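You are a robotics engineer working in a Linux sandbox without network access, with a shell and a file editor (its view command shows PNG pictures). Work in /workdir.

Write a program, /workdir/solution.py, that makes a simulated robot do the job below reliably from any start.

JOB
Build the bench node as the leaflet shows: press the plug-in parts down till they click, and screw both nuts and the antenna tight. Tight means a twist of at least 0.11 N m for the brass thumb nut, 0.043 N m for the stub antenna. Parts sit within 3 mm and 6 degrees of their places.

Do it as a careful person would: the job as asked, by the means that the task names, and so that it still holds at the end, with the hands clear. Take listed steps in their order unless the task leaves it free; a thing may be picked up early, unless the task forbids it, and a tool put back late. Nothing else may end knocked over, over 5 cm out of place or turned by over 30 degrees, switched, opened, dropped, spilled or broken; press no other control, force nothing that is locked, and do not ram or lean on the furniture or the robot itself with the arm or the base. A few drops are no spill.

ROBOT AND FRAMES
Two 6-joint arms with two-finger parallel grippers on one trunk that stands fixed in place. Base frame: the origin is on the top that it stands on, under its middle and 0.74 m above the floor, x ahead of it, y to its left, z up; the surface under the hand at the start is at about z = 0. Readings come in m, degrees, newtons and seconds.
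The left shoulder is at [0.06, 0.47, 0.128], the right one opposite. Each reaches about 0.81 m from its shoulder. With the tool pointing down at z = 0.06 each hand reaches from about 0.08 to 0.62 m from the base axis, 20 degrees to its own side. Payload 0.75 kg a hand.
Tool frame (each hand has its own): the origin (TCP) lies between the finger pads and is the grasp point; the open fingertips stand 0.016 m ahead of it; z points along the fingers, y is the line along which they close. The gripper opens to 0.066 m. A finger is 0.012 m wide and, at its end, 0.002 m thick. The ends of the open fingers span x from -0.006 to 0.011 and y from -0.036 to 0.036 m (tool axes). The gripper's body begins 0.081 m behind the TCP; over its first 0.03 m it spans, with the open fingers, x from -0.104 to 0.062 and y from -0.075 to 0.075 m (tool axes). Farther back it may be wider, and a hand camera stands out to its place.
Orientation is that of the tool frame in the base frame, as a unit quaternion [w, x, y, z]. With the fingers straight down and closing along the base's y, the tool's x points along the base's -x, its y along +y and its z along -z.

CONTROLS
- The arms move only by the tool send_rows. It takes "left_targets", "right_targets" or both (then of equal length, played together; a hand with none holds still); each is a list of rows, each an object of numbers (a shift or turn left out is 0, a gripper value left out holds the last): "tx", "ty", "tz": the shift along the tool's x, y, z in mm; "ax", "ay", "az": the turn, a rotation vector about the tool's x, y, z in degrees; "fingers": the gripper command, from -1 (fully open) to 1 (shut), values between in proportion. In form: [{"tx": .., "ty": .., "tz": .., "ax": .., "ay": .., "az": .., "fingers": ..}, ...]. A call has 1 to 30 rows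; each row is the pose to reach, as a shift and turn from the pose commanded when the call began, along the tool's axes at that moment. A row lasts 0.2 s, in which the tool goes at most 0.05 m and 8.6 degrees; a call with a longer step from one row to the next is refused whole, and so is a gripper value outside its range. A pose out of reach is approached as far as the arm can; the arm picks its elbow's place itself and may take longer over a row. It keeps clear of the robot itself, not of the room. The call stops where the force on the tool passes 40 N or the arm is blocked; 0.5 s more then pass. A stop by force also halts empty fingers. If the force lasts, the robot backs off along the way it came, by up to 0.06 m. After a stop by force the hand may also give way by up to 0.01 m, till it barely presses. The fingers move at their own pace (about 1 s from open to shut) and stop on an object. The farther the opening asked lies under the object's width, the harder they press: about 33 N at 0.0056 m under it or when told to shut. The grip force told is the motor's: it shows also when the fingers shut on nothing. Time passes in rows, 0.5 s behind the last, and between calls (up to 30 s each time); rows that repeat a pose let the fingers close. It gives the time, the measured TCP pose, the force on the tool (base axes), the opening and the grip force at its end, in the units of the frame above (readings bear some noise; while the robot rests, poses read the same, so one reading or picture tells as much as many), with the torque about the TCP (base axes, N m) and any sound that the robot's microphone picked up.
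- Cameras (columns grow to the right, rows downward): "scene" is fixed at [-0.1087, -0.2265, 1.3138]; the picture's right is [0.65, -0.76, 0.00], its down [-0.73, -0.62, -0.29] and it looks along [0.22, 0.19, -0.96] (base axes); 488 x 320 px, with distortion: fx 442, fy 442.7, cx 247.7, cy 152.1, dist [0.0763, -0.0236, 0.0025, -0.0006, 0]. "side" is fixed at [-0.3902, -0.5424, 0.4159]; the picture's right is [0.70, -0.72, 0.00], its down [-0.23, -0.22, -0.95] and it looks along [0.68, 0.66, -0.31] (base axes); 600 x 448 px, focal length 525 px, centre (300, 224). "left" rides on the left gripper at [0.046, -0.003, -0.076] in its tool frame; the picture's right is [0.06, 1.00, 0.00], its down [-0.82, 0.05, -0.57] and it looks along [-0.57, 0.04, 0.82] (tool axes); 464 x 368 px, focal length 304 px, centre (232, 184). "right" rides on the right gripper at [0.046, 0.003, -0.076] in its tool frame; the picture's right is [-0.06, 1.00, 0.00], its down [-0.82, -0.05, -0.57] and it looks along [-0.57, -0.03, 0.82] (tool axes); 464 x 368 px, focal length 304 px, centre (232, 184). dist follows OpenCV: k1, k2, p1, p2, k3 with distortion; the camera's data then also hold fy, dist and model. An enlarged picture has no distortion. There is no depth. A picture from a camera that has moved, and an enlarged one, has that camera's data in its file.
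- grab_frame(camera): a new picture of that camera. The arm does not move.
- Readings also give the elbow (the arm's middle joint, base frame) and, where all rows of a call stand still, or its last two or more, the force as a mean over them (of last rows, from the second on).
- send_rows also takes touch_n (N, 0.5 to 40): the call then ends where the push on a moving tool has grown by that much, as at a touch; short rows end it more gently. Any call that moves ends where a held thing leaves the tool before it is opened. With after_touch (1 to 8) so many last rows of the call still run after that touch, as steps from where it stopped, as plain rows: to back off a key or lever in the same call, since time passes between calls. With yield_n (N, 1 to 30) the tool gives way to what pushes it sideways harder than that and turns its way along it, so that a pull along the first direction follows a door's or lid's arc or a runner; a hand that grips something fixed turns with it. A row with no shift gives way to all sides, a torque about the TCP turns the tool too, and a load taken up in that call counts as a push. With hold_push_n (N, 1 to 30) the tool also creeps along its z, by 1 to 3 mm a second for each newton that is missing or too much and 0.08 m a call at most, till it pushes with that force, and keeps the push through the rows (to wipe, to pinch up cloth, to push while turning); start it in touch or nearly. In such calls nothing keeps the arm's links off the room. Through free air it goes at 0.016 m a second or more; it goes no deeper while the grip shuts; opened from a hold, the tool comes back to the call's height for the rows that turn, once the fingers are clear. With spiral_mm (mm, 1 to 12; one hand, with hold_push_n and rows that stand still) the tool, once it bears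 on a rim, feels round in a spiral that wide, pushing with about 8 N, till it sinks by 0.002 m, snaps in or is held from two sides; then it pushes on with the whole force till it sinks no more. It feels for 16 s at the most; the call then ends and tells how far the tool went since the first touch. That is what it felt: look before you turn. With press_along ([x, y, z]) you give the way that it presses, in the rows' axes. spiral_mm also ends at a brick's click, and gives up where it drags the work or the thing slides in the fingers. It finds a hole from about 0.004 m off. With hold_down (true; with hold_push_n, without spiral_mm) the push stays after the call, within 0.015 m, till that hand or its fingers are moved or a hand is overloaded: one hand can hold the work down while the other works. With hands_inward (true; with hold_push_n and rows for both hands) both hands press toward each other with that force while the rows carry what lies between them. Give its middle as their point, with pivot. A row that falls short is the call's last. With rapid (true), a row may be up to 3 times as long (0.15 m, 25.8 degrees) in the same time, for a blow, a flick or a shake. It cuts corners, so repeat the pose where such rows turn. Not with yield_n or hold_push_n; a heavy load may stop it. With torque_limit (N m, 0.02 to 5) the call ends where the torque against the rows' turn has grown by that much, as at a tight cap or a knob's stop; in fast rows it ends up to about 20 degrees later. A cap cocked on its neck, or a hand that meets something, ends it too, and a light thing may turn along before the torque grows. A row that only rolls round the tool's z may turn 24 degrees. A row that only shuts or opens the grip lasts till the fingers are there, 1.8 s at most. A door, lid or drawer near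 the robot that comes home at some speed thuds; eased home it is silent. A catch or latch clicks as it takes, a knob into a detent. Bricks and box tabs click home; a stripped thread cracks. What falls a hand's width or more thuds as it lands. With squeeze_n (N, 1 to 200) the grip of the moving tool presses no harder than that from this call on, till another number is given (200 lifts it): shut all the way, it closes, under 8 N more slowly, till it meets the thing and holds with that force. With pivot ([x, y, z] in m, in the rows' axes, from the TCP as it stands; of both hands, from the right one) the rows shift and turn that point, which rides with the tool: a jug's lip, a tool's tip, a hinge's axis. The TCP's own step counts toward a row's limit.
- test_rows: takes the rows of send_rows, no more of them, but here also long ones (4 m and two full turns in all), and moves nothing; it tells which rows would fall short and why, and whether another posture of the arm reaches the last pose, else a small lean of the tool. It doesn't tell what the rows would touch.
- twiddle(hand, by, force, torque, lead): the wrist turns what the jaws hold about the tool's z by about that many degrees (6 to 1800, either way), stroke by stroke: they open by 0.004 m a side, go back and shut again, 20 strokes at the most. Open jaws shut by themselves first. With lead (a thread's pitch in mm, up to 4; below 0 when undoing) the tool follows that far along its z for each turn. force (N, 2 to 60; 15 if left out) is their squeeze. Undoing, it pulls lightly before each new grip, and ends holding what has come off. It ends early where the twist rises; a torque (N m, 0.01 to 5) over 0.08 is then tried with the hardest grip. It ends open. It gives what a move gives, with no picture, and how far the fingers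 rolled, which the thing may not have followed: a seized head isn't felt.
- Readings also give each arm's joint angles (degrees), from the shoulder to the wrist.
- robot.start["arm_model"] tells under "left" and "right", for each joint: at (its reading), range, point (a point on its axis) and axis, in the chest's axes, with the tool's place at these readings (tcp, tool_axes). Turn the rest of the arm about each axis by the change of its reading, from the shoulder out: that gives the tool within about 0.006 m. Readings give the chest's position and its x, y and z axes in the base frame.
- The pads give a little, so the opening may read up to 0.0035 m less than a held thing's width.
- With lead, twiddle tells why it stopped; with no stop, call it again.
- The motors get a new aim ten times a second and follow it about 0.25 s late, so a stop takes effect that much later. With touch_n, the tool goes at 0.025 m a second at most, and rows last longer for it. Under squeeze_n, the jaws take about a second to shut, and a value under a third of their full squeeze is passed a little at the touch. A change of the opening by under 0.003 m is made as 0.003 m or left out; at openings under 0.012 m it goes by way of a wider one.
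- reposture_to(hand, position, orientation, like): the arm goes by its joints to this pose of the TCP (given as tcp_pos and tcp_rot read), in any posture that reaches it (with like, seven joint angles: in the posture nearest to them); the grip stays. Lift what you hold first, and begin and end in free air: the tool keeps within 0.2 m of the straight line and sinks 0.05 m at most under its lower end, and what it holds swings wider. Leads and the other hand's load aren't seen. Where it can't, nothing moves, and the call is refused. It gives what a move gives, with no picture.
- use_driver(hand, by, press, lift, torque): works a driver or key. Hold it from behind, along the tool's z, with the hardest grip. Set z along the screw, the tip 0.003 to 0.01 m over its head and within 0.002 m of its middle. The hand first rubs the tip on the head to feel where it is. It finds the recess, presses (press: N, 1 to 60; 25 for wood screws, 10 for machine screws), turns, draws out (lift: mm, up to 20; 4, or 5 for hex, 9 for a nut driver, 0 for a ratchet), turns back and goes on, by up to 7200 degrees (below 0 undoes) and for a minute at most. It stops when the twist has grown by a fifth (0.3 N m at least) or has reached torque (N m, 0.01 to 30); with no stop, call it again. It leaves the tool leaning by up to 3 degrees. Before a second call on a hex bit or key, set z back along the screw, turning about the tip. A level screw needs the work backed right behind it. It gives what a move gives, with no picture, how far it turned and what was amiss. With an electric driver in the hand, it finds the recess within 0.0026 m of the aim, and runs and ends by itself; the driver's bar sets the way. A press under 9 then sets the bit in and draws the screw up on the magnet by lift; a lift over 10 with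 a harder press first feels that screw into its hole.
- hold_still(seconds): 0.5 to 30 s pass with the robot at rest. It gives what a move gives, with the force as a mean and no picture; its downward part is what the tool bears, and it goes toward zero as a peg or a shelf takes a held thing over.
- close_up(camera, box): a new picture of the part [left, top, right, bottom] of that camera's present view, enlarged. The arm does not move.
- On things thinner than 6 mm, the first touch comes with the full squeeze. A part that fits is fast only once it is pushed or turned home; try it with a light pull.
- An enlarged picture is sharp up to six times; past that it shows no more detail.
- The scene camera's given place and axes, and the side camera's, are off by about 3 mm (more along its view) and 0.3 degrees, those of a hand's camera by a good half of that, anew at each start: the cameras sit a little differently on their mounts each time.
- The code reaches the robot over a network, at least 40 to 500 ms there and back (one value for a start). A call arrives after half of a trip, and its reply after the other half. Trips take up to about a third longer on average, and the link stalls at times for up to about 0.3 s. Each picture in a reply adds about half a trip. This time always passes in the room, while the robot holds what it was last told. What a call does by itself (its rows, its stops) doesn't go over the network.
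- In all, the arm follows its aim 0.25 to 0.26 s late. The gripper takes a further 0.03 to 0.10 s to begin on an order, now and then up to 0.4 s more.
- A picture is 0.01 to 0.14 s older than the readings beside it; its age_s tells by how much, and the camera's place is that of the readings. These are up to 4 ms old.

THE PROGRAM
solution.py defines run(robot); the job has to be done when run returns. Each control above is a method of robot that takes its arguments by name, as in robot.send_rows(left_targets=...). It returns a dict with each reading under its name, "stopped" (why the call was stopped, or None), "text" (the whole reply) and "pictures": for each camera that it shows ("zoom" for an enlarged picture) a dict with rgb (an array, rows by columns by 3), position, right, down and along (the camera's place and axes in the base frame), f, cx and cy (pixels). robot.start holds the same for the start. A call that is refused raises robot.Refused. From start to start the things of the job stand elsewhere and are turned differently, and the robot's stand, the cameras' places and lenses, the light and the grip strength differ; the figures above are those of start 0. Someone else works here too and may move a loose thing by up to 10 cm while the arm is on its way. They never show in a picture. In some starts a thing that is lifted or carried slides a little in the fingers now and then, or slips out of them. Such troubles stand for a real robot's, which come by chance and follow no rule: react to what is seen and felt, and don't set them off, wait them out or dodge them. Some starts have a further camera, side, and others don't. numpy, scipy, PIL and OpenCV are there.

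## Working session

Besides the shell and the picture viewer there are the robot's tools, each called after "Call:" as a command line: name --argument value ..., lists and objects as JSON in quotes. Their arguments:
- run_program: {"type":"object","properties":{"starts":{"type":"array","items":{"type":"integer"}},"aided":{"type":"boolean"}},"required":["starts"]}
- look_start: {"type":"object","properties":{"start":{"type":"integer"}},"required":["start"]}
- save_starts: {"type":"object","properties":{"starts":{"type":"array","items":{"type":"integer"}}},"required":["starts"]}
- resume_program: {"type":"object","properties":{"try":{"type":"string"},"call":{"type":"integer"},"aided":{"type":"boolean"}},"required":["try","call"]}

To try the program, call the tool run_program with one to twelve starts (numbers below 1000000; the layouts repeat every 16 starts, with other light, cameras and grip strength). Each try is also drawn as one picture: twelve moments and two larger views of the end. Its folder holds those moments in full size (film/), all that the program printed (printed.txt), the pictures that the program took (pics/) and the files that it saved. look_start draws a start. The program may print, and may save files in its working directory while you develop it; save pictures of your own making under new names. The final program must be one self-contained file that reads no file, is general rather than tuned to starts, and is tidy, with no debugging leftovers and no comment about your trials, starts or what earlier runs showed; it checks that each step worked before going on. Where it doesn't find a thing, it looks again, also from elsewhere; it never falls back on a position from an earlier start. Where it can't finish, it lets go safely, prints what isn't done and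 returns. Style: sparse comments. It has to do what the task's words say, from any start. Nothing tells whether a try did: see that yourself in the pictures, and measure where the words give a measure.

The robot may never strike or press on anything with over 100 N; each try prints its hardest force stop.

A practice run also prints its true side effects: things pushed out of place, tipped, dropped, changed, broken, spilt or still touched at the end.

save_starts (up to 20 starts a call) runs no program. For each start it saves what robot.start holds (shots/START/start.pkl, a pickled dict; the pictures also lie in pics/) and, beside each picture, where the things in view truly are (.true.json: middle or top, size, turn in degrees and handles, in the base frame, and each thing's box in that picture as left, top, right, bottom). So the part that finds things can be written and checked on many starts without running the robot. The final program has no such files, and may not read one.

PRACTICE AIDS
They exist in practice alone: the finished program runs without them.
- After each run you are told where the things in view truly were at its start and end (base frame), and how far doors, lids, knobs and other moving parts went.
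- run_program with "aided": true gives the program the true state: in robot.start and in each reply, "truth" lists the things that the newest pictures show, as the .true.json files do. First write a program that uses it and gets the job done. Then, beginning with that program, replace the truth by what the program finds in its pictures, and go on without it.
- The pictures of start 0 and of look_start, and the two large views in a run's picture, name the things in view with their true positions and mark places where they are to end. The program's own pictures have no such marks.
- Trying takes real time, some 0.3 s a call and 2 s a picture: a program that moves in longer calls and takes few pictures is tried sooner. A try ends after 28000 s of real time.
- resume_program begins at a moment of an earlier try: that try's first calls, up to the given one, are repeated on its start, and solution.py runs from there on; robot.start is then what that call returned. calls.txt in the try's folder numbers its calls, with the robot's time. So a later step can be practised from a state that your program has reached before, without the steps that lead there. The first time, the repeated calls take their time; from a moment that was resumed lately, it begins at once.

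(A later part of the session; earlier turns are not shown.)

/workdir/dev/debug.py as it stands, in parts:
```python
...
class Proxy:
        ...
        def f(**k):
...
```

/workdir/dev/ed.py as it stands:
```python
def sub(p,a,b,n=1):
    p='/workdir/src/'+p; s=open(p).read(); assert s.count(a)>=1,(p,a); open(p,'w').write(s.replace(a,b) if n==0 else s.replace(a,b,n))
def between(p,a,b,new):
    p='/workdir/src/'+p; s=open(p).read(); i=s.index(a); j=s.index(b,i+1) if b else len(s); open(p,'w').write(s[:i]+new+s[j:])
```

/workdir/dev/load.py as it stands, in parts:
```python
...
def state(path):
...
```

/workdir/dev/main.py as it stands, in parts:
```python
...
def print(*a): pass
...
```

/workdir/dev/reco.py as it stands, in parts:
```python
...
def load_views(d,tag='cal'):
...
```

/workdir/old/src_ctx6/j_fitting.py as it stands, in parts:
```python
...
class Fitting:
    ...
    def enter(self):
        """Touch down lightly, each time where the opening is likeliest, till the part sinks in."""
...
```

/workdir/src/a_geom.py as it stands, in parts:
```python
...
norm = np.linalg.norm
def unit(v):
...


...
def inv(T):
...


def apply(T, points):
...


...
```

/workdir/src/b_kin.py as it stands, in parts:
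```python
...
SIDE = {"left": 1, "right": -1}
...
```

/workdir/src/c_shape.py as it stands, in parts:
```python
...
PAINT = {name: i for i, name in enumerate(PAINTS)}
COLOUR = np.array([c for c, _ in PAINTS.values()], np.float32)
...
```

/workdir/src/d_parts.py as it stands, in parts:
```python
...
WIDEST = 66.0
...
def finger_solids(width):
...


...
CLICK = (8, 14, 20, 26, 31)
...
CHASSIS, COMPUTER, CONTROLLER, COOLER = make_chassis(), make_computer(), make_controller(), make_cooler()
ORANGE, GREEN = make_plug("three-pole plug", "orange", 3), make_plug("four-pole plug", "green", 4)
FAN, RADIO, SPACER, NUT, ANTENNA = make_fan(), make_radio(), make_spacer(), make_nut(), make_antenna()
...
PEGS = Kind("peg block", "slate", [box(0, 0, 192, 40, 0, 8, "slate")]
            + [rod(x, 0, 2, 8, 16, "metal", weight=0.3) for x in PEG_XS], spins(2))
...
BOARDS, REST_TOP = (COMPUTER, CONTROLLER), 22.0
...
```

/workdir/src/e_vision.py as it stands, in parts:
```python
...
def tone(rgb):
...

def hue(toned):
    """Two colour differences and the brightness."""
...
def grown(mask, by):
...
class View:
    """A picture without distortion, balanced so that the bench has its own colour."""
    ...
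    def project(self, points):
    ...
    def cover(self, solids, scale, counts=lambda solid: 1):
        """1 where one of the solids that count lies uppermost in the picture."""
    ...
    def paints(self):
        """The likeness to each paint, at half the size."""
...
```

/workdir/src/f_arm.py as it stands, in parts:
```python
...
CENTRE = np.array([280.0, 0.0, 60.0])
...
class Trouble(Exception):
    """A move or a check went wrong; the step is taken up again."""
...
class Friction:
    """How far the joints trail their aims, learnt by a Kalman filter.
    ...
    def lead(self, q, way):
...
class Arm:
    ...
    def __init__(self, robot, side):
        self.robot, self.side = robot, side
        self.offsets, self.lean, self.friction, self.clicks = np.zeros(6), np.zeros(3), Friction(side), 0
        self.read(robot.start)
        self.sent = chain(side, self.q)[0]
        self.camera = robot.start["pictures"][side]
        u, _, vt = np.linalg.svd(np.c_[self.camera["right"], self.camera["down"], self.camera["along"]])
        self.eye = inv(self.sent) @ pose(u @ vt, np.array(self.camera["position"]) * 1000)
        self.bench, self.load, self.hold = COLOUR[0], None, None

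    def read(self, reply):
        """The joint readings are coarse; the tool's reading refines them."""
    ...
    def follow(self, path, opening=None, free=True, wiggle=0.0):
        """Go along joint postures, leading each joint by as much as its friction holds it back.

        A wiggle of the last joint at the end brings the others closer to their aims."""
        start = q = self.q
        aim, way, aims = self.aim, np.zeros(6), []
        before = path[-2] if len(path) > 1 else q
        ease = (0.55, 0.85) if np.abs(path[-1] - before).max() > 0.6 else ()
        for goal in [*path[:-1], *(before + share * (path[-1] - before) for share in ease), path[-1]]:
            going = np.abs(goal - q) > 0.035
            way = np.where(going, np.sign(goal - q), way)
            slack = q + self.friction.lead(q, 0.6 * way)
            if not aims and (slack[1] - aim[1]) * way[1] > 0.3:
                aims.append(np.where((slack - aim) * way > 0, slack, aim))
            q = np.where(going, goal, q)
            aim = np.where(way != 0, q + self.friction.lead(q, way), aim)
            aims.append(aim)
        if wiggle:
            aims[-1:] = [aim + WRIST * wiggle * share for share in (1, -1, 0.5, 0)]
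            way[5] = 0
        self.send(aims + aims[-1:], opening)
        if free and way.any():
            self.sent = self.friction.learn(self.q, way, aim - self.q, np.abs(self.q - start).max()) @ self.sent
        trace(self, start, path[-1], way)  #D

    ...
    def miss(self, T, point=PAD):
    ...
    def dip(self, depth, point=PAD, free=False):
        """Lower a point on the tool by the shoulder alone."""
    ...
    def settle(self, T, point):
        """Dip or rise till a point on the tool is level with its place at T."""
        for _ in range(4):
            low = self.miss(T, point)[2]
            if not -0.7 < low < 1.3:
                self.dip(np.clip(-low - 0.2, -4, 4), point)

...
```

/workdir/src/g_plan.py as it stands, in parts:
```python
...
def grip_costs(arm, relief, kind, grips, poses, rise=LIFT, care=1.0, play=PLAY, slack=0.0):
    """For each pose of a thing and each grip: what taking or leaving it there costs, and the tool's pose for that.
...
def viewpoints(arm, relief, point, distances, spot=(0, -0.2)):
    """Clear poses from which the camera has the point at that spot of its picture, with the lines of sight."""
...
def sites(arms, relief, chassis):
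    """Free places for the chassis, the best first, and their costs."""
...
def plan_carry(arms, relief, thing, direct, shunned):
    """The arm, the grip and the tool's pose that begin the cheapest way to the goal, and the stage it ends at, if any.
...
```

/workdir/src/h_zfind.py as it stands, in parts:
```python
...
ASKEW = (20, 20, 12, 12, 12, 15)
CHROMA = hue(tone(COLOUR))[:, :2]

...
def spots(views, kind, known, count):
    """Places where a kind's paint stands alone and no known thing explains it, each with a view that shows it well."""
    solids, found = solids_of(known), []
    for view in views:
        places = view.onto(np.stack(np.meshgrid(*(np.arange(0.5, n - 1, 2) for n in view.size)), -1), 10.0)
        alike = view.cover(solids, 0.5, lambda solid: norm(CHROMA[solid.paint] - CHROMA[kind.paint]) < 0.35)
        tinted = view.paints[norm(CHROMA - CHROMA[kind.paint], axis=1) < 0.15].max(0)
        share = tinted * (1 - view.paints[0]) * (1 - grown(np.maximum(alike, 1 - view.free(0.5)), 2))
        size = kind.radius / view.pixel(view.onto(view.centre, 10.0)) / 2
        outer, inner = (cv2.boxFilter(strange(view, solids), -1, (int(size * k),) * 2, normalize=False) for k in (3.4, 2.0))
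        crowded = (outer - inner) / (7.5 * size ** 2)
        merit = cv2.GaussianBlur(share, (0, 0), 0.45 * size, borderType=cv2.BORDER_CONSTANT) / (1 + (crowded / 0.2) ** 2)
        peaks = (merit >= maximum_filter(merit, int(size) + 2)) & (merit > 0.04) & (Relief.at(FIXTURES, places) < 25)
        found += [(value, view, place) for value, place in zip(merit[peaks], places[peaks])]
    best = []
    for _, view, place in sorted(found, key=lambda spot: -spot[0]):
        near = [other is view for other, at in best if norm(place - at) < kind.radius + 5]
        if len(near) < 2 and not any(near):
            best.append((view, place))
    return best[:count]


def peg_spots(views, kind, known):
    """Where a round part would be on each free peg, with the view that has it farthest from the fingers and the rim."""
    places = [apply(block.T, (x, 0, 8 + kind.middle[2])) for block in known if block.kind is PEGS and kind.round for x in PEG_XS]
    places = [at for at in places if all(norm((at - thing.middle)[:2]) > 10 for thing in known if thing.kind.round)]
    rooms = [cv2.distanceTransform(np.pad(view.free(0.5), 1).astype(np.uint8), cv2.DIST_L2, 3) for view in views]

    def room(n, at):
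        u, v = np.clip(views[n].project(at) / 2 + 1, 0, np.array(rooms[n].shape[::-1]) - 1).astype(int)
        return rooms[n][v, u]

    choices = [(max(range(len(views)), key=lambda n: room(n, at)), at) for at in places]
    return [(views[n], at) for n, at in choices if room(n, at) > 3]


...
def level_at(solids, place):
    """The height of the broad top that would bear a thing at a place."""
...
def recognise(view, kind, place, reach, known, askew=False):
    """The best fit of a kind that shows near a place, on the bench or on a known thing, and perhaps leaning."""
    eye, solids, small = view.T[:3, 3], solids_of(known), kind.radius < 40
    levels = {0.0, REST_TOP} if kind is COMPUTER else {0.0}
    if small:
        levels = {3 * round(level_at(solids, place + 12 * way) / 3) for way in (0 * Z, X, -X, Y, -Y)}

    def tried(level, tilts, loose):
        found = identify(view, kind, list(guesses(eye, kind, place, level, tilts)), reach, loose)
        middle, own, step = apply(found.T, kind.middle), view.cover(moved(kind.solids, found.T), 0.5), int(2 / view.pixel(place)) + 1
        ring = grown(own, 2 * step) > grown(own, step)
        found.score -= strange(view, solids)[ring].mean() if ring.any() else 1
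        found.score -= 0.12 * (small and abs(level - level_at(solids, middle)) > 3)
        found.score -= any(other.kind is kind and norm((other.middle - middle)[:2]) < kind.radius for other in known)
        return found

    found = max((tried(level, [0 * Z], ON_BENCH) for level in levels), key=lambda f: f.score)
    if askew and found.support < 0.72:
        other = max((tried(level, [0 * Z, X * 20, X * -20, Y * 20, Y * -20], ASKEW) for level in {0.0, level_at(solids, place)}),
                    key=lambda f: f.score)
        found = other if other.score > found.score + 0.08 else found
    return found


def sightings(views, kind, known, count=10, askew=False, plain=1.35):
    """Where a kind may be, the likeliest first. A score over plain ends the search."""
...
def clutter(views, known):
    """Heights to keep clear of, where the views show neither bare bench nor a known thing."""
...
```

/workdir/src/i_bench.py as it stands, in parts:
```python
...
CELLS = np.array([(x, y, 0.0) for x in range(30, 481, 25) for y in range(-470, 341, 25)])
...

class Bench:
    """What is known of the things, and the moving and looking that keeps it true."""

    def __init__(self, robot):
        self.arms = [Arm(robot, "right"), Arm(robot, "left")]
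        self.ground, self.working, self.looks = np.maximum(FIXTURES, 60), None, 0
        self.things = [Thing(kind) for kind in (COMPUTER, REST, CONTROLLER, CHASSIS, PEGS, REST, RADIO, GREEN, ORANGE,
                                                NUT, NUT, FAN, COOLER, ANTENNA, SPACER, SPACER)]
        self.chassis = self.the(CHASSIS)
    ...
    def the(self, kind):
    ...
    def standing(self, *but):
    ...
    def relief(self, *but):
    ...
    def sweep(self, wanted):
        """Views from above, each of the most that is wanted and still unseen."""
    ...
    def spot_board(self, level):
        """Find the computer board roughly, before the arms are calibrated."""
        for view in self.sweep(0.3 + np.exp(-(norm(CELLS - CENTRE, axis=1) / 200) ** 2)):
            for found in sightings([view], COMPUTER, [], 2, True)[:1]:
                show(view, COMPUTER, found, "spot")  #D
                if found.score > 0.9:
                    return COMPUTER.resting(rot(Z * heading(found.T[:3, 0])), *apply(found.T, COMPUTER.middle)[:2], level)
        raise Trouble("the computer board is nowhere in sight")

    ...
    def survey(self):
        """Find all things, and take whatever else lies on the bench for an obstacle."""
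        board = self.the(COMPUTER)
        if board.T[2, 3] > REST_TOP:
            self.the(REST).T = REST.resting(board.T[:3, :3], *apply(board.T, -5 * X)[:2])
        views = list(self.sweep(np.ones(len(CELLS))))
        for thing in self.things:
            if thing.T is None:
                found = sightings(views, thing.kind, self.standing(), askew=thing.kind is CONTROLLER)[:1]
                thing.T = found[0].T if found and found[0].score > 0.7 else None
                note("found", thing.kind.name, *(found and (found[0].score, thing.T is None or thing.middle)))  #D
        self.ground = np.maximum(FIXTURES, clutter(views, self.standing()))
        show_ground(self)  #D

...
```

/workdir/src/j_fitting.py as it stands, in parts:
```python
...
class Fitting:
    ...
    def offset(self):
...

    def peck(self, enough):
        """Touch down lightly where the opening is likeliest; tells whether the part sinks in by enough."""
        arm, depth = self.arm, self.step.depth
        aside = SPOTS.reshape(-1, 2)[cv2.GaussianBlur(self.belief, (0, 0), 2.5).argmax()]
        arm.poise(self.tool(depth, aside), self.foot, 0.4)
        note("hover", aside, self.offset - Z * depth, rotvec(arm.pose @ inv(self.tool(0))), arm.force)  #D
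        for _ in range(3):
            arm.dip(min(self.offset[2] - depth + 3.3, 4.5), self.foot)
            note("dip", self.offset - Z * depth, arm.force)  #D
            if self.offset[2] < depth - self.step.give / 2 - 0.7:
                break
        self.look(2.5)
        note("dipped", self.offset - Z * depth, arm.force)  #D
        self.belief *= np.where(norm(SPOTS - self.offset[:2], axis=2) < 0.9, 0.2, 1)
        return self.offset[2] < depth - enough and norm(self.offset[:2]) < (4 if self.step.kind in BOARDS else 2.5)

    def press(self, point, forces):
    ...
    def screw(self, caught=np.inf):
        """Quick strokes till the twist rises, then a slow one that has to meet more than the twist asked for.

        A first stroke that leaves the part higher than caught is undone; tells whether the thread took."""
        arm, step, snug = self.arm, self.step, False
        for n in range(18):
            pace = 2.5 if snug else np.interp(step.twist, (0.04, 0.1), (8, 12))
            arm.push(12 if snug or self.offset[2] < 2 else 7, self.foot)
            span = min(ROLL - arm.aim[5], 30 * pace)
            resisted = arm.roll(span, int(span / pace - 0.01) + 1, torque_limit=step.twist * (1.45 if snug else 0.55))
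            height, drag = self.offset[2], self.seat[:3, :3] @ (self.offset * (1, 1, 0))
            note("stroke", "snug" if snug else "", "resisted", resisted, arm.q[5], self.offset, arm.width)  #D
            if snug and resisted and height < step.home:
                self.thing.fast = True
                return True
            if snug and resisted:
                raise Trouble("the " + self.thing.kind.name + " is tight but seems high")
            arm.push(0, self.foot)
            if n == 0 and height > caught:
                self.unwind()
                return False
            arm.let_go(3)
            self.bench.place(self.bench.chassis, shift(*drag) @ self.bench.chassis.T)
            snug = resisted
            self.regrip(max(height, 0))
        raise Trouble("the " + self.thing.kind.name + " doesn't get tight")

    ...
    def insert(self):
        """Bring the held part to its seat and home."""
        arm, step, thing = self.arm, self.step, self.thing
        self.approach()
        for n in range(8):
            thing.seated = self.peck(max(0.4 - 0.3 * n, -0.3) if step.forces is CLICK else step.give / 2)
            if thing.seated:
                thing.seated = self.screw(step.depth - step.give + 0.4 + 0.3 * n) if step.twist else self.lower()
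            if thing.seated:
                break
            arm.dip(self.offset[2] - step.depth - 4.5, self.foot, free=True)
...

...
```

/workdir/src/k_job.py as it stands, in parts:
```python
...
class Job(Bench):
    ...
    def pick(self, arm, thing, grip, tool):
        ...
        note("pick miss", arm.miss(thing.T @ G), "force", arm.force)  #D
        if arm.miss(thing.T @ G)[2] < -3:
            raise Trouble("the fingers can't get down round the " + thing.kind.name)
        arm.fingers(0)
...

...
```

```bash
cd /workdir && awk '$1>=559&&$1<=566' runs/026_start21/trace.txt | cut -c1-260; echo; awk '$1>=126&&$1<=135' runs/026_start27/trace.txt | cut -c1-260; echo; awk '$1>=708&&$1<=732' runs/026_start28/trace.txt | cut -c1-260;  awk '/^\[7(0[89]|[12][0-9]|3[01]) /' runs/026_start28/log.txt | cut -c1-130
```

```text
559 r q [71. 16. 99. -0. 67. 81.] d [-0.01  0.84  1.34 -0.04 -2.2   0.1 ] way [ 0  1  1 -1 -1  1] err [ 0.03 -0.26  0.16 -0.05 -0.08 -0.01] mm [-0.13 -0.35  1.12] st [-0.17 -0.02  0.49  0.14 -0.45 -0.32  1.03  0.99  1.41  0.8   1.06  1.26]
562 r q [71. 16. 99. -1. 65. 82.] d [ 0.12  0.02  0.84 -0.34 -1.59  0.45] way [ 1  0  1 -1 -1  0] err [ 0.18  0.32  0.13 -0.15 -0.1   0.44] mm [-1.   -0.45 -2.9 ] st [-0.23 -0.05  0.47  0.17 -0.43 -0.33  1.02  0.99  1.41  0.79  1.06  1.26]
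563 r q [71. 16. 99. -1. 65. 82.] d [-0.11 -0.33 -0.05  0.    0.    0.  ] way [-1 -1 -1  0  0  0] err [-0.    0.15 -0.06 -0.02  0.07 -0.1 ] mm [ 0.03 -0.11 -0.79] st [-0.23 -0.1   0.48  0.17 -0.43 -0.33  1.02  1.    1.4   0.79  1.06  1.26]
564 r q [71. 17. 99. -1. 65. 82.] d [0.   0.62 0.   0.   0.   0.  ] way [0 1 0 0 0 0] err [-0.1  -0.22  0.02 -0.01 -0.29 -0.2 ] mm [1.05 0.95 1.5 ] st [-0.23 -0.1   0.48  0.17 -0.43 -0.33  1.02  1.    1.4   0.79  1.06  1.26]

126 l q [ -70.   49.   49.    0.   84. -150.] d [ 0.36  0.27  7.32 -0.67 -7.21  0.38] way [ 1  1  1 -1 -1  1] err [-0.03  0.46  0.82  0.08 -0.55  0.09] mm [-0.83  2.12 -8.84] st [ 0.16 -0.14  0.48  0.1  -0.26  0.05  1.23  0.86  1.37  1.04  1.23  1.17]
128 l q [ -70.   49.   49.   -0.   82. -149.] d [ 0.14 -0.04  0.69 -0.37 -1.4   0.12] way [ 1 -1  1 -1 -1  1] err [-0.06  0.26  0.01 -0.02 -0.22  0.08] mm [-0.55 -0.49 -2.6 ] st [ 0.18 -0.24  0.48  0.11 -0.17  0.01  1.25  0.9   1.37  1.03  1.23  1.12]
129 l q [ -70.   50.   49.   -0.   83. -149.] d [0.   0.12 0.   0.   0.   0.  ] way [0 1 0 0 0 0] err [ 0.02  0.55  0.17 -0.04  0.29  0.01] mm [-0.95  2.76 -6.34] st [ 0.18 -0.24  0.48  0.11 -0.17  0.01  1.25  0.9   1.37  1.03  1.23  1.12]
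130 l q [ -70.   50.   50.   -0.   82. -149.] d [ 0.   -0.41  0.    0.    0.    0.  ] way [ 0 -1  0  0  0  0] err [ 0.07  0.38  0.57 -0.12 -0.61 -0.12] mm [-0.13  1.05 -6.64] st [ 0.18 -0.24  0.48  0.11 -0.17  0.01  1.25  0.9   1.37  1.03  1.23  1.12]
131 l q [ -70.   50.   50.   -0.   82. -149.] d [ 0.   -0.41  0.    0.    0.    0.  ] way [ 0 -1  0  0  0  0] err [-0.01  0.35 -0.38  0.03  0.49  0.21] mm [-0.28  0.77 -1.52] st [ 0.18 -0.24  0.48  0.11 -0.17  0.01  1.25  0.9   1.37  1.03  1.23  1.12]
132 l q [ -70.   50.   50.   -0.   82. -149.] d [ 0.   -0.41  0.    0.    0.    0.  ] way [ 0 -1  0  0  0  0] err [ 0.02  0.2   0.64 -0.   -0.66  0.01] mm [-0.11  0.86 -5.23] st [ 0.18 -0.24  0.48  0.11 -0.17  0.01  1.25  0.9   1.37  1.03  1.23  1.12]
134 l q [ -70.   49.   45.   -0.   89. -149.] d [-0.   -1.43 -4.98  0.    6.41 -0.02] way [ 0 -1 -1  0  1  0] err [ 0.02  0.94 -0.04  0.01  0.26  0.04] mm [-0.47  2.05 -8.99] st [ 0.18 -0.46  0.46  0.11 -0.22  0.    1.24  0.95  1.37  1.04  1.1   1.13]

708 r q [ 71.  39.  62.   2.  80. -80.] d [0.08 0.   0.   0.   0.   0.  ] way [1 0 0 0 0 0] err [-0.06 -0.06 -0.04  0.01  0.13  0.11] mm [ 0.42 -0.38  0.76] st [-0.12 -0.49 -0.46  0.41  0.4  -0.27  1.04  0.96  1.33  0.93  1.6   1.63]
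709 r q [ 71.  39.  61.   2.  80. -80.] d [ 0.06  0.   -0.07  0.    0.    0.  ] way [ 1  0 -1  0  0  0] err [ 0.08 -0.06 -0.37 -0.17 -0.21  0.22] mm [0.72 2.44 2.45] st [-0.14 -0.49 -0.34  0.42  0.4  -0.28  1.04  0.96  1.31  0.93  1.59  1.63]
710 r q [ 71.  39.  62.   2.  80. -80.] d [0.   0.   0.58 0.   0.   0.  ] way [0 0 1 0 0 0] err [ 0.02 -0.03 -0.08 -0.06  0.36 -0.34] mm [-0.3  -0.84  0.66] st [-0.14 -0.49 -0.32  0.42  0.4  -0.28  1.04  0.96  1.31  0.93  1.59  1.63]
711 r q [ 71.  39.  61.   2.  80. -80.] d [ 0.    0.31 -0.27  0.    0.    0.  ] way [ 0  1 -1  0  0  0] err [-0.11  0.15 -0.19  0.    0.19  0.04] mm [ 0.99 -0.33 -0.41] st [-0.14 -0.53 -0.28  0.42  0.39 -0.28  1.04  0.96  1.3   0.93  1.59  1.63]
712 r q [ 71.  39.  61.   2.  80. -80.] d [0.11 0.   0.   0.   0.   0.  ] way [1 0 0 0 0 0] err [-0.1  -0.   -0.01 -0.   -0.02  0.08] mm [ 0.92 -0.18  0.05] st [-0.12 -0.53 -0.29  0.42  0.4  -0.27  1.04  0.96  1.3   0.93  1.59  1.63]
713 r q [ 71.  39.  61.   2.  80. -80.] d [0.1 0.  0.  0.  0.  0. ] way [1 0 0 0 0 0] err [-0.06  0.01 -0.01 -0.07 -0.01  0.09] mm [ 0.81 -0.18  0.02] st [-0.11 -0.53 -0.29  0.42  0.4  -0.27  1.05  0.96  1.3   0.93  1.59  1.63]
714 r q [ 71.  39.  61.   2.  80. -80.] d [0.09 0.   0.06 0.   0.   0.  ] way [1 0 1 0 0 0] err [-0.11  0.04 -0.09 -0.    0.1  -0.18] mm [ 0.98 -0.33  0.09] st [-0.09 -0.53 -0.27  0.42  0.4  -0.27  1.05  0.96  1.31  0.93  1.59  1.63]
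715 r q [ 71.  39.  61.   2.  80. -80.] d [0.11 0.   0.   0.   0.   0.  ] way [1 0 0 0 0 0] err [-0.11  0.02  0.    0.   -0.01  0.1 ] mm [ 0.98 -0.35 -0.16] st [-0.08 -0.52 -0.28  0.42  0.4  -0.27  1.06  0.96  1.31  0.93  1.59  1.63]
716 r q [ 71.  39.  61.   2.  80. -80.] d [0.11 0.   0.   0.   0.   0.  ] way [1 0 0 0 0 0] err [-0.12  0.03  0.11 -0.   -0.12  0.2 ] mm [ 1.05 -0.47 -0.83] st [-0.06 -0.52 -0.28  0.42  0.4  -0.27  1.06  0.96  1.31  0.93  1.59  1.63]
717 r q [ 71.  39.  62.   2.  80. -80.] d [0.   0.49 0.   0.   0.   0.  ] way [0 1 0 0 0 0] err [-0.01 -0.45  0.25  0.   -0.38 -0.39] mm [0.35 0.77 2.86] st [-0.06 -0.52 -0.28  0.42  0.4  -0.27  1.06  0.96  1.31  0.93  1.59  1.63]
718 r q [ 71.  39.  62.   2.  80. -80.] d [0.   0.36 0.   0.   0.   0.  ] way [0 1 0 0 0 0] err [-0.02 -0.32 -0.05  0.06  0.09 -0.12] mm [0.05 0.36 3.2 ] st [-0.06 -0.52 -0.28  0.42  0.4  -0.27  1.06  0.96  1.31  0.93  1.59  1.63]
719 r q [ 71.  39.  61.   2.  80. -80.] d [0.   0.35 0.   0.   0.   0.  ] way [0 1 0 0 0 0] err [ 0.   -0.27 -0.17  0.    0.19  0.11] mm [0.13 0.44 3.34] st [-0.06 -0.52 -0.28  0.42  0.4  -0.27  1.06  0.96  1.31  0.93  1.59  1.63]
722 r q [ 71.  39.  61.   2.  80. -80.] d [ 0.   -0.46  0.    0.    0.    0.  ] way [ 0 -1  0  0  0  0] err [ 0.04 -0.01  0.06  0.02 -0.19 -0.1 ] mm [-0.3   0.55 -0.23] st [-0.06 -0.52 -0.28  0.42  0.4  -0.27  1.06  0.96  1.31  0.93  1.59  1.63]
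723 r q [ 71.  39.  62.   2.  79. -80.] d [-0.02 -0.41  0.89  0.31 -0.84  0.4 ] way [ 0 -1  1  1 -1  0] err [ 0.05  0.23 -0.39  0.08  0.33 -0.13] mm [-0.6   0.57 -0.12] st [-0.06 -0.57 -0.19  0.4   0.29 -0.27  1.06  0.96  1.31  0.93  1.6   1.63]
724 r q [ 71.  39.  62.   2.  79. -80.] d [-0.08  0.    0.08  0.    0.    0.  ] way [-1  0  1  0  0  0] err [-0.06 -0.17  0.06  0.02 -0.18  0.2 ] mm [0.67 0.39 1.28] st [-0.05 -0.57 -0.2   0.4   0.29 -0.27  1.05  0.96  1.31  0.93  1.6   1.63]
725 r q [ 71.  39.  62.   2.  79. -80.] d [0.05 0.   0.11 0.   0.   0.  ] way [1 0 1 0 0 0] err [-0.02 -0.04 -0.13 -0.01 -0.01  0.01] mm [0.43 0.57 1.03] st [-0.05 -0.57 -0.18  0.4   0.29 -0.27  1.05  0.96  1.32  0.93  1.6   1.63]
726 r q [ 71.  39.  62.   2.  79. -80.] d [0.03 0.   0.14 0.   0.   0.  ] way [0 0 1 0 0 0] err [ 0.09 -0.08 -0.03 -0.18 -0.09  0.29] mm [0.04 0.59 0.93] st [-0.05 -0.57 -0.17  0.4   0.29 -0.27  1.05  0.96  1.32  0.93  1.6   1.63]
727 r q [ 71.  39.  62.   2.  79. -80.] d [0.   0.49 0.   0.   0.   0.  ] way [0 1 0 0 0 0] err [ 0.   -0.   -0.18  0.17  0.24 -0.29] mm [-0.61  0.17  0.91] st [-0.05 -0.57 -0.17  0.4   0.29 -0.27  1.05  0.96  1.32  0.93  1.6   1.63]
728 r q [ 71.  39.  62.   2.  79. -80.] d [0.   0.49 0.   0.   0.   0.  ] way [0 1 0 0 0 0] err [-0.01 -0.56  0.11 -0.   -0.12 -0.11] mm [0.27 0.62 4.58] st [-0.05 -0.57 -0.17  0.4   0.29 -0.27  1.05  0.96  1.32  0.93  1.6   1.63]
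729 r q [ 71.  39.  62.   2.  79. -80.] d [0.   0.49 0.   0.   0.   0.  ] way [0 1 0 0 0 0] err [-0.   -0.48 -0.01  0.01 -0.01 -0.07] mm [0.22 0.67 4.5 ] st [-0.05 -0.57 -0.17  0.4   0.29 -0.27  1.05  0.96  1.32  0.93  1.6   1.63]
732 r q [ 71.  39.  62.   2.  79. -80.] d [ 0.   -0.35  0.    0.    0.    0.  ] way [ 0 -1  0  0  0  0] err [ 0.01  0.05  0.18  0.   -0.12  0.29] mm [-0.25 -0.45 -1.4 ] st [-0.05 -0.58 -0.17  0.4   0.29 -0.27  1.05  0.96  1.32  0.93  1.6   1.63]
[708 1370s c95]    poise 2 [-0.4   0.44] 4.18 0.15
[709 1372s c95]    poise 3 [-0.69 -2.24] 7.00 0.42
[710 1373s c95]    poise 4 [0.39 1.02] 4.68 0.38
[711 1375s c95]    poise 5 [-0.94  0.29] 2.79 0.32
[712 1377s c95]    poise 6 [-0.93  0.16] 2.84 0.30
[713 1378s c95]    poise 7 [-0.87  0.04] 2.85 0.35
[714 1380s c95]    poise 8 [-0.97  0.35] 2.64 0.41
[715 1382s c95]    poise 9 [-0.98  0.35] 2.48 0.40
[716 1383s c95] hover [0. 0.] [ 0.39 -1.1   1.66] [-0.11 -0.28 -0.22] [-2.4 -6.9  1.6]
[717 1385s c95] dip [ 0.64 -1.16  0.02] [-0.4 -2.1  8.3]
[718 1387s c95] dip [ 0.48 -1.1  -0.1 ] [-1.3 -7.1  4.4]
[719 1389s c95] dip [ 0.46 -1.09  0.04] [-1.2 -6.5  6. ]
[720 1389s c96] #161 hold four-pole plug sup 0.71 len 94 d [ 0.12  0.11 -0.14] [-0.46  0.27 -0.05]
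[721 1389s c96] #162 check node sup 0.80 len 765 d [-0.01  0.09 -0.02] [-0.05 -0.1  -0.17]
[721 1389s c96] dipped [ 0.15 -1.21  0.22] [-1.2 -6.5  6. ]
[722 1392s c96]    poise 0 [-1.09 -0.08] 4.28 0.72
[723 1394s c96]    poise 1 [ 0.62 -0.56] 3.38 0.24
[724 1396s c96]    poise 2 [-0.62 -0.27] 4.22 0.22
[725 1398s c96]    poise 3 [-0.4  -0.46] 4.68 0.19
[726 1399s c96]    poise 4 [-0.05 -0.48] 4.90 0.32
[726 1399s c96] hover [0.   0.25] [1.14 0.52 4.92] [ 0.5  -0.26 -0.31] [ 0.5  2.3 -0.5]
[727 1401s c96] dip [0.34 1.08 1.33] [ 1.   1.2 11.8]
[728 1403s c96] dip [0.39 1.02 1.41] [ 1.1  0.2 10.6]
[729 1405s c96] dip [0.45 1.02 1.41] [ 0.4  0.3 10.7]
[730 1405s c96] #163 hold four-pole plug sup 0.69 len 95 d [-0.14  0.15  0.19] [-0.98 -0.29 -0.  ]
[731 1405s c97] #164 check node sup 0.80 len 784 d [ 0.02 -0.05 -0.05] [0.   0.06 0.14]
[731 1405s c97] dipped [0.17 1.17 1.29] [ 0.4  0.3 10.7]
```

```bash
cd /workdir && for s in 16 17 18 19 21 25 27 28 29 30 31; do awk -v s=$s '/=====/{if(k)printf "%s:%s ",k,o; k=substr($5,1,4); o=""} /dipped/{gsub(/[][]/," "); for(i=1;i<=NF;i++) if($i=="dipped"){o=o sprintf("(%.1f,%.1f|%.1f)",$(i+1),$(i+2),$(i+3))}} /tamp/{o=o"T"} END{print k":"o}' runs/026_start$s/log.txt | sed "s/^/$s /"; done; grep -h "poise" runs/026_start*/log.txt | awk '{print $5}' | sort -n | uniq -c | tr '\n' ' '
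```

```text
16 comp:(0.6,-0.5|-3.9) cool:(0.1,0.3|-1.9) spac:(0.1,0.4|-4.3) spac:(-0.1,1.0|-2.8) cont:(0.4,0.9|-3.9) nut:(-0.7,-0.5|-1.8) nut:(-0.6,-0.3|-1.0) thre:(0.7,-0.1|-0.4)(0.7,-0.1|-0.3) four:(-0.1,-0.1|-1.9) radi:(0.1,-0.5|-1.7) fan:(0.7,0.1|-2.7) ante:(-0.2,0.9|-4.0)
17 comp:(-0.3,0.5|-2.8) cool:(-0.8,0.5|-2.4) spac:(0.9,-0.3|-2.7) spac:(1.0,-0.3|-2.4) cont:(1.7,-0.3|-4.4) nut:(-0.5,-0.4|-2.1) nut:(-0.3,-1.0|-1.2) thre:(-0.1,-0.8|0.2)(-0.1,-0.8|0.3)(0.1,-0.7|0.3)(-0.1,-0.8|0.4)(0.5,-0.8|0.2) four:(-0.3,-1.4|0.3)(-0.3,-1.4|0.7)(-0.3,-1.3|0.3)(-0.5,-1.3|-0.1) radi:(-1.4,0.2|-2.3) fan:(-0.3,0.0|-2.5) ante:(-0.7,0.4|-2.8)
18 comp:(-0.3,-0.7|-4.2) cool:(-0.4,-0.1|-1.6) spac:(1.1,0.3|-2.9) spac:(-0.5,-0.1|0.1)(0.8,0.2|-3.3) cont:(0.5,0.2|-3.7) nut:(-0.3,0.9|-2.0) nut:(-0.1,1.1|-1.8) thre:(-0.1,-0.5|-1.1) four:(-0.1,1.1|-0.6) radi:(0.7,0.1|-2.5) fan:(1.0,0.1|-1.0) ante:(-0.2,-0.1|-2.6)
19 comp:(1.0,-0.8|-3.6) cool:(-0.7,0.4|-2.3) spac:(0.5,-0.2|-3.1) spac:(-1.1,1.2|0.1)(-1.9,1.2|0.2)(0.2,0.1|0.2)(-2.7,-0.4|-0.0)(-0.1,-1.3|-2.5) cont:(0.3,-1.2|-2.4) nut:(0.0,0.5|-1.8) nut:(-0.2,0.4|-2.6) thre:(0.1,-0.0|-1.4) four:(0.1,-1.0|-0.5) radi:(0.2,-0.6|-2.4) fan:(0.3,-0.4|-2.4) ante:(1.0,-1.3|-3.6)
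21 comp:(-0.7,-1.1|-3.1) cool:(0.3,0.5|-1.7) spac:(0.5,-0.4|-2.9) spac:(0.9,-0.3|-4.4) cont:(0.1,-0.1|-0.8)(-0.4,-0.0|-3.0) nut:(-0.1,1.0|-0.9)(-0.2,1.0|-0.9)(-0.1,1.1|-0.9)(-0.5,-0.1|-1.2) nut:(0.3,0.8|-1.7) thre:(0.5,0.1|-0.7) four:(0.1,-1.4|0.0)(0.1,-1.1|-0.7) radi:(0.4,0.2|-2.9) fan:(1.6,-0.0|-1.1) ante:(0.4,0.0|-4.2)
25 comp:(-0.8,0.1|-4.8) cool:(0.7,0.1|-1.4) spac:(-0.5,-0.5|-2.5) spac:(-0.1,-0.5|-3.1) cont:(-0.5,0.0|-6.7) nut:(-0.8,1.7|-0.9)(0.0,-0.4|-2.6) nut:(0.7,-0.4|-1.8) thre:(0.5,-0.1|-0.1)(0.5,-0.1|-0.3) four:(0.0,1.0|-0.6) radi:(0.8,-0.0|-1.8) fan:(1.1,-0.1|-1.4) ante:(0.8,-0.4|-4.0)
27 comp:(-0.6,0.5|-4.5) cool:(0.5,0.3|-1.9) spac:(0.4,-0.5|-2.9) spac:(-0.8,-0.5|-4.0) cont:(-0.1,-1.2|-4.3) nut:(0.1,0.5|-1.9) nut:(0.5,0.8|-2.2) thre:(0.0,-0.8|-0.4)(-0.0,-0.8|-0.5) four:(-0.0,1.1|-1.9) radi:(0.4,0.3|-3.2) fan:(0.1,-0.9|-1.7) ante:(0.2,-0.8|-4.8)
28 comp:(0.3,-0.4|-1.6)(0.7,-0.2|-3.4) cool:(0.6,-0.2|-2.5) spac:(-0.4,0.5|-2.9) spac:(-0.3,0.9|-3.0) cont:(1.0,1.3|-4.6) nut:(-0.3,-0.7|-2.2) nut:(-0.2,-0.0|-1.5) thre:(-0.3,0.1|-0.1)(-0.1,0.1|-0.1) four:(0.1,-1.2|0.2)(0.2,1.2|1.3)(-0.1,-1.8|1.6)(1.1,0.8|1.4)(-0.2,-1.6|1.0)(2.3,2.4|2.2)(-0.1,-1.5|0.7)(-0.1,-1.6|1.0)(-0.3,-1.2|0.6)(0.3,1.2|-0.1) radi:(-0.8,-0.3|-1.9) fan:(0.5,0.3|-3.4) ante:(-1.8,0.1|-2.5)
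29 comp:(-0.0,-0.3|-2.4) cool:(0.3,-0.3|-1.8) spac:(-0.4,-0.4|-3.6) spac:(-0.2,-0.1|-3.5) cont:(-0.6,-0.2|-3.0) nut:(-1.3,-0.4|-2.2) nut:(-1.2,-0.4|-1.6) thre:(0.6,-0.1|-1.9) four:(-0.1,-1.1|-0.5) radi:(0.9,0.1|-1.7) fan:(0.7,-0.0|-1.7) ante:(0.2,-0.2|-3.3)
30 comp:(-0.8,0.3|-3.2) cool:(-0.1,-0.1|-2.0) spac:(-0.9,-0.2|-3.4) spac:(-0.0,0.4|-1.9)(-1.2,-0.4|-0.6)(-0.9,-0.7|-0.7)(0.8,-0.1|-3.4) cont:(0.5,0.8|-3.8) nut:(-0.0,-0.4|-1.8) nut:(-0.1,-0.1|-1.2) thre:(0.1,0.0|-1.1) four:(-0.1,-1.2|-0.1)(1.1,0.8|0.5)(-0.1,-1.3|0.2) radi:(0.2,-0.0|-2.0) fan:(-0.1,-0.0|-2.3) ante:(0.5,-0.4|-3.0)
31 comp:(1.0,-1.7|-0.6)(0.7,-0.8|-2.1) cool:(0.6,-0.4|-2.4) spac:(0.2,0.9|-2.5) spac:(0.3,1.2|-4.1) cont:(0.3,0.1|-1.5)(-0.5,0.2|-2.9) nut:(-0.1,0.1|-0.9)(-0.3,-0.2|-1.1) nut:(0.1,-0.1|-1.5) thre:(-0.2,0.0|-1.7) four:(0.1,0.9|-0.7) radi:(0.0,0.5|-2.8) fan:(0.2,0.4|-3.5) ante:(0.9,0.3|-2.7)
    502 0     482 1     290 2     171 3     112 4      64 5      27 6      20 7      15 8      11 9 
```

```bash
cd /workdir && grep -h "snug resisted" runs/026_start*/log.txt | cut -d']' -f2- | awk '{print}' | cut -c1-80 | head -70; grep -c snap runs/026_start*/log.txt; sed -n '560,570p' runs/026_start21/calls.txt | cut -c1-300
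```

```text
 stroke snug resisted True -146.61 [-0.07 -0.21 -0.59] 17.50
 stroke snug resisted True -156.20 [-0.13 -0.18 -0.07] 17.50
 stroke snug resisted False -96.02 [ 0.7   0.02 -0.26] 10.10
 stroke snug resisted True -155.70 [-0.03 -0.09 -0.2 ] 10.10
 stroke snug resisted True -149.31 [ 0.47 -1.04 -0.62] 17.50
 stroke snug resisted True -154.88 [-0.02 -0.31 -0.23] 17.50
 stroke snug resisted True -164.68 [ 0.09  0.18 -0.07] 10.30
 stroke snug resisted True -162.58 [ 0.    0.01 -0.16] 18.40
 stroke snug resisted True -152.71 [-0.3   0.13 -0.16] 17.90
 stroke snug resisted True -159.97 [ 0.02 -0.   -0.09] 10.40
 stroke snug resisted True -148.19 [-0.16  0.3  -0.2 ] 18.00
 stroke snug resisted True -153.59 [-0.19 -0.09 -0.33] 17.60
 stroke snug resisted True -160.50 [ 0.01  0.07 -0.19] 10.40
 stroke snug resisted True -160.67 [ 0.13 -0.01 -0.02] 18.90
 stroke snug resisted True -149.78 [-0.04  0.26 -0.27] 18.70
 stroke snug resisted True -153.91 [ 0.04  0.13 -0.12] 10.30
 stroke snug resisted True -143.99 [-0.01  0.1  -0.1 ] 18.40
 stroke snug resisted True -120.30 [ 0.79 -0.27 -3.19] 17.30
 stroke snug resisted True -160.62 [-0.    0.41 -0.12] 10.40
 stroke snug resisted True -140.90 [-0.04  0.61 -0.62] 17.50
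 stroke snug resisted True -128.91 [-0.74 -0.25 -1.34] 17.50
 stroke snug resisted True -153.75 [-0.28  0.64 -0.12] 10.10
 stroke snug resisted True -148.98 [-0.1  -0.36 -0.13] 17.70
 stroke snug resisted True -156.20 [ 0.07  0.02 -0.07] 18.90
 stroke snug resisted True -152.17 [ 0.34 -0.08 -0.06] 10.50
 stroke snug resisted True -154.40 [-0.01 -0.02 -0.28] 17.50
 stroke snug resisted True -161.40 [-0.02 -0.18 -0.34] 18.30
 stroke snug resisted True -161.71 [-0.01 -0.   -0.15] 10.50
 stroke snug resisted True -152.11 [-0.39 -0.23 -0.17] 17.70
 stroke snug resisted True -128.78 [-0.44  0.03 -0.86] 17.70
 stroke snug resisted True -164.46 [ 0.11 -0.01 -0.01] 10.30
 stroke snug resisted True -133.39 [ 1.37  0.75 -1.85] 17.80
 stroke snug resisted True -147.10 [-0.15 -0.06 -0.07] 18.80
 stroke snug resisted True -157.20 [-0.07 -0.36 -0.24] 10.40
runs/026_start16/log.txt:5
runs/026_start17/log.txt:5
runs/026_start18/log.txt:5
runs/026_start19/log.txt:5
runs/026_start21/log.txt:5
runs/026_start25/log.txt:5
runs/026_start26/log.txt:1
runs/026_start27/log.txt:5
runs/026_start28/log.txt:5
runs/026_start29/log.txt:5
runs/026_start30/log.txt:5
runs/026_start31/log.txt:5
560 1083.6 s close_up
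561 1084.1 s close_up
562 1087.0 s send_rows
563 1088.9 s send_rows
564 1091.1 s send_rows
565 1092.6 s send_rows
566 1093.4 s send_rows
567 1096.1 s send_rows
568 1096.2 s close_up
569 1099.0 s send_rows
570 1099.1 s close_up
```

```bash
cd /workdir && for s in 25 27 30 31; do echo == $s; awk '/===== nut/{p=1} /===== three/{p=0} p' runs/026_start$s/log.txt | grep -E "=====|stroke|  miss|torque grew" | cut -c1-200 | grep -B5 -E "snug res" | sed 's/the commanded.*//'; done
```

```text
== 25
[367 671s c58]   miss [ 0.15 -0.59 -0.47] 17.60
[369 679s c58]   reply send_rows stopped in row 15 (right hand): the torque grew by the amount asked; 
[369 679s c58] stroke  resisted True -4.71 [ 0.42 -1.06 -0.82] 17.60
[374 686s c59]   miss [-0.77 -1.69 -0.85] 18.40
[376 694s c59]   reply send_rows stopped in row 13 (right hand): the torque grew by the amount asked; 
[376 694s c59] stroke snug resisted True -143.99 [-0.01  0.1  -0.1 ] 18.40
--
[467 892s c65]   miss [ 0.14 -0.11  0.16] 18.70
[469 900s c65]   reply send_rows stopped in row 17 (left hand): the torque grew by the amount asked; 
[469 900s c65] stroke  resisted True 14.10 [-0.31 -0.82 -0.69] 18.70
[480 919s c65]   miss [ 0.18 -0.04 -0.17] 18.70
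[482 928s c65]   reply send_rows stopped in row 22 (left hand): the torque grew by the amount asked; 
[482 928s c65] stroke snug resisted True -120.30 [ 0.79 -0.27 -3.19] 17.30
== 27
[513 991s c72]   miss [ 0.5  -0.55  0.07] 18.70
[515 999s c72]   reply send_rows stopped in row 15 (left hand): the torque grew by the amount asked; 
[515 999s c72] stroke  resisted True -3.21 [ 0.24 -1.62 -0.17] 18.70
[526 1018s c72]   miss [-0.85  2.53 -0.39] 17.90
[528 1025s c73]   reply send_rows stopped in row 13 (left hand): the torque grew by the amount asked; 
[528 1025s c73] stroke snug resisted True -140.90 [-0.04  0.61 -0.62] 17.50
--
[659 1308s c83]   miss [ 0.2   1.4  -0.44] 18.70
[661 1317s c84]   reply send_rows stopped in row 16 (left hand): the torque grew by the amount asked; 
[661 1317s c84] stroke  resisted True 7.40 [ 0.63  0.51 -0.41] 18.70
[672 1336s c84]   miss [ 0.04  1.31 -0.38] 18.70
[674 1345s c84]   reply send_rows stopped in row 18 (left hand): the torque grew by the amount asked; 
[674 1345s c84] stroke snug resisted True -128.91 [-0.74 -0.25 -1.34] 17.50
== 30
[454 876s c70]   miss [-1.01 -0.2  -0.23] 17.70
[456 883s c70]   reply send_rows stopped in row 16 (right hand): the torque grew by the amount asked; 
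[456 883s c70] stroke  resisted True 3.71 [-1.65 -1.25 -1.14] 17.70
[467 903s c70]   miss [0.97 0.03 0.2 ] 17.90
[469 910s c70]   reply send_rows stopped in row 10 (right hand): the torque grew by the amount asked; 
[469 910s c70] stroke snug resisted True -152.11 [-0.39 -0.23 -0.17] 17.70
--
[592 1186s c79]   miss [-0.67 -0.85 -0.04] 18.80
[594 1193s c79]   reply send_rows stopped in row 16 (right hand): the torque grew by the amount asked; 
[594 1193s c79] stroke  resisted True 7.14 [-0.24  0.26 -0.29] 18.80
[603 1207s c80]   miss [-1.19 -1.96 -2.01] 18.80
[605 1217s c80]   reply send_rows stopped in row 18 (right hand): the torque grew by the amount asked; 
[605 1217s c80] stroke snug resisted True -128.78 [-0.44  0.03 -0.86] 17.70
== 31
[412 888s c59]   miss [ 0.1  -0.17 -0.82] 18.90
[414 897s c59]   reply send_rows stopped in row 20 (right hand): the torque grew by the amount asked; 
[414 897s c59] stroke  resisted True 53.71 [-0.    0.87 -1.07] 19.00
[426 921s c60]   miss [ 0.7   0.49 -0.01] 19.00
[428 929s c60]   reply send_rows stopped in row 16 (right hand): the torque grew by the amount asked; 
[428 929s c60] stroke snug resisted True -133.39 [ 1.37  0.75 -1.85] 17.80
--
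[514 1133s c66]   miss [0.66 1.03 0.33] 17.80
[516 1141s c67]   reply send_rows stopped in row 15 (right hand): the torque grew by the amount asked; 
[516 1141s c67] stroke  resisted True -2.10 [ 0.87  1.34 -0.44] 17.80
[527 1162s c67]   miss [-0.16  0.03  0.47] 18.80
[529 1170s c67]   reply send_rows stopped in row 10 (right hand): the torque grew by the amount asked; 
[529 1170s c67] stroke snug resisted True -147.10 [-0.15 -0.06 -0.07] 18.80
```

```bash
cd /workdir && cat > /tmp/e.py <<'EOF'
exec(open('/workdir/dev/ed.py').read())
between('h_zfind.py','        alike = view.cover(','        size = kind.radius','''        similar = norm(CHROMA - CHROMA[kind.paint], axis=1)
        alike = view.cover(solids, 0.5, lambda solid: solid.paint != STAND and similar[solid.paint] < 0.35)
        on_stand, on_part = (grown(view.cover(solids, 0.5, lambda solid: (solid.paint == STAND) == way), 2) for way in (1, 0))
        tinted = np.where(on_stand, view.paints[kind.paint] * (1 - view.paints[STAND]), view.paints[similar < 0.15].max(0))
        share = tinted * (1 - view.paints[0]) * (1 - 0.6 * on_part) * (1 - grown(np.maximum(alike, 1 - view.free(0.5)), 2))
''')
sub('h_zfind.py','CHROMA = hue(tone(COLOUR))[:, :2]','CHROMA, STAND = hue(tone(COLOUR))[:, :2], PAINT["slate"]')
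sub('h_zfind.py','for at in places]\n    return [(views','for at in places if views]\n    return [(views')
sub('h_zfind.py','''        found.score -= 0.12 * (small and abs(level - level_at(solids, middle)) > 3)
''','''        if small:
            found.score -= 0.12 * (abs(level - level_at(solids, middle)) > 3)
            found.score -= 0.04 * max(abs(apply(found.T, kind.hull)[:, 2].min() - level) - 5, 0)
''')
between('i_bench.py','CELLS = ','class Bench','''CELLS = np.array([(x, y, 0.0) for x in range(-70, 481, 25) for y in range(-570, 456, 25)])
WORK_AREA = (CELLS[:, 0] > 25) & (CELLS[:, 1] > -475) & (CELLS[:, 1] < 345)


def outlooks(arm, relief):
    """Poses high over the bench, and which of its cells each of them shows well."""
    view = View(arm.camera, arm.eye, arm.bench, finger_solids(WIDEST))
    free = cv2.erode(view.free(), np.ones((35, 35)), borderValue=0) > 0
    found = [viewpoints(arm, relief, np.array([x, y * SIDE[arm.side], 0.0]), np.array([360.0]))
             for x in (140, 260, 380) for y in (-60, 80, 220, 360)]
    poses = np.concatenate([poses[unit(sights)[:, 2] < -0.9] for poses, sights in found])

    def shown(T):
        u, v = np.clip(view.project(apply(inv(T), CELLS)), 0, view.size - 1).astype(int).T
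        rays = CELLS - (T @ arm.eye)[:3, 3]
        return free[v, u] & (norm(rays, axis=1) < np.minimum(-1.27 * rays[:, 2], 470))

    return poses, np.array([shown(T) for T in poses])


''')
sub('i_bench.py','self.sweep(0.3 + np.exp(-(norm(CELLS - CENTRE, axis=1) / 200) ** 2))','self.sweep(WORK_AREA * (0.3 + np.exp(-(norm(CELLS - CENTRE, axis=1) / 200) ** 2)))')
sub('i_bench.py','self.sweep(np.ones(len(CELLS)))','self.sweep(1.0 * WORK_AREA)')
sub('f_arm.py','''        self.offsets, self.lean, self.friction, self.clicks = np.zeros(6), np.zeros(3), Friction(side), 0
''','''        self.offsets, self.lean, self.friction, self.clicks = np.zeros(6), np.zeros(3), Friction(side), 0
        self.owed = np.zeros(6)
''')
sub('f_arm.py','''        A wiggle of the last joint at the end brings the others closer to their aims."""''','''        A wiggle of the last joint at the end brings the others closer to their aims.
        A joint that stuck in free air is led farther the next time."""''')
sub('f_arm.py','''            aim = np.where(way != 0, q + self.friction.lead(q, way), aim)
''','''            extra = self.owed * (self.owed * way > 0)
            aim = np.where(way != 0, q + self.friction.lead(q, way) + extra, aim)
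''')
sub('f_arm.py','''        if free and way.any():
''','''        stuck = free & (way != 0) & ((self.q - start) * way < 0.35 * (q - start) * way) & ((q - start) * way > 0)
        self.owed = np.clip(stuck * (extra + 0.6 * (q - self.q)), -0.6, 0.6)
        if free and way.any():
''')
sub('f_arm.py','''                self.dip(np.clip(-low - 0.2, -4, 4), point)''','''                self.dip(np.clip(-low - 0.2, -4, 4), point, free=low > 0)''')
sub('k_job.py','''        if arm.miss(thing.T @ G)[2] < -3:
            raise Trouble("the fingers can't get down round the " + thing.kind.name)''','''        if not -3 < arm.miss(thing.T @ G)[2] < 4:
            raise Trouble("the fingers can't get level with the " + thing.kind.name)''')
sub('j_fitting.py','''        return self.offset[2] < depth - enough and norm(self.offset[:2]) < (4 if self.step.kind in BOARDS else 2.5)
''','''        aside, sunk = norm(self.offset[:2]), depth - self.offset[2]
        if self.step.forces is CLICK:
            return sunk > 0.4 and aside < 2.5 or sunk > -0.4 - 0.3 * tries and aside < 1.6
        return sunk > self.step.give / 2 and aside < (4 if self.step.kind in BOARDS else 2.5)
''')
sub('j_fitting.py','''    def peck(self, enough):
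        """Touch down lightly where the opening is likeliest; tells whether the part sinks in by enough."""''','''    def peck(self, tries):
        """Touch down lightly where the opening is likeliest; tells whether the part seems to enter."""''')
sub('j_fitting.py','self.peck(max(0.4 - 0.3 * n, -0.3) if step.forces is CLICK else step.give / 2)','self.peck(n)')
sub('j_fitting.py','''            if snug and resisted and height < step.home:
                self.thing.fast = True
                return True
            if snug and resisted:
                raise Trouble("the " + self.thing.kind.name + " is tight but seems high")
''','''            if snug and resisted and height > step.home:
                raise Trouble("the " + self.thing.kind.name + " is tight but seems high")
            # Fingers that slid far down may be rubbing on the board.
            if snug and resisted and height > -2:
                self.thing.fast = True
                return True
''')
EOF
python3 /tmp/e.py; cat > /tmp/t.py <<'EOF'
import sys,tracemalloc
exec(open('/workdir/dev/reco.py').read().split("if __name__")[0])
job=state('runs/026_start27/state_0.pkl')
tracemalloc.start()
def m(name,f):
    tracemalloc.reset_peak(); t=time.time(); r=f(); print(name,[x//2**20 for x in tracemalloc.get_traced_memory()],round(time.time()-t,1)); return r
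rel=m('relief',job.relief)
m('outlooks',lambda:outlooks(job.arms[0],rel))
poses,extra=m('sites',lambda:sites(job.arms,rel,job.chassis))
m('gc',lambda:grip_costs(job.arms[0],rel,CHASSIS,CHASSIS.grips,poses))
for k in (SPACER,NUT,GREEN,FAN):
    th=job.the(k); m('plan'+k.name,lambda:plan_carry(job.arms,job.relief(th),th,np.full((2,len(k.grips)),3.),[]))
vs=m('views',lambda:load_views('runs/019_start10'))
for k in (COMPUTER,CHASSIS,PEGS,SPACER): m('sight'+k.name,lambda:sightings(vs,k,[]))
m('clutter',lambda:clutter(vs,job.standing()))
EOF
python3 /tmp/t.py
```

```text
relief [15, 25] 0.0
outlooks [16, 24] 0.2
sites [15, 115] 0.4
gc [21, 43] 0.1
planspacer [17, 75] 3.0
plannut [16, 61] 1.7
planfour-pole plug [15, 53] 0.8
planfan [15, 53] 0.8
views [103, 129] 0.2
sightcomputer board [144, 176] 8.3
sightchassis [144, 170] 1.1
sightpeg block [144, 170] 3.7
sightspacer [144, 170] 1.1
clutter [149, 163] 0.2
```

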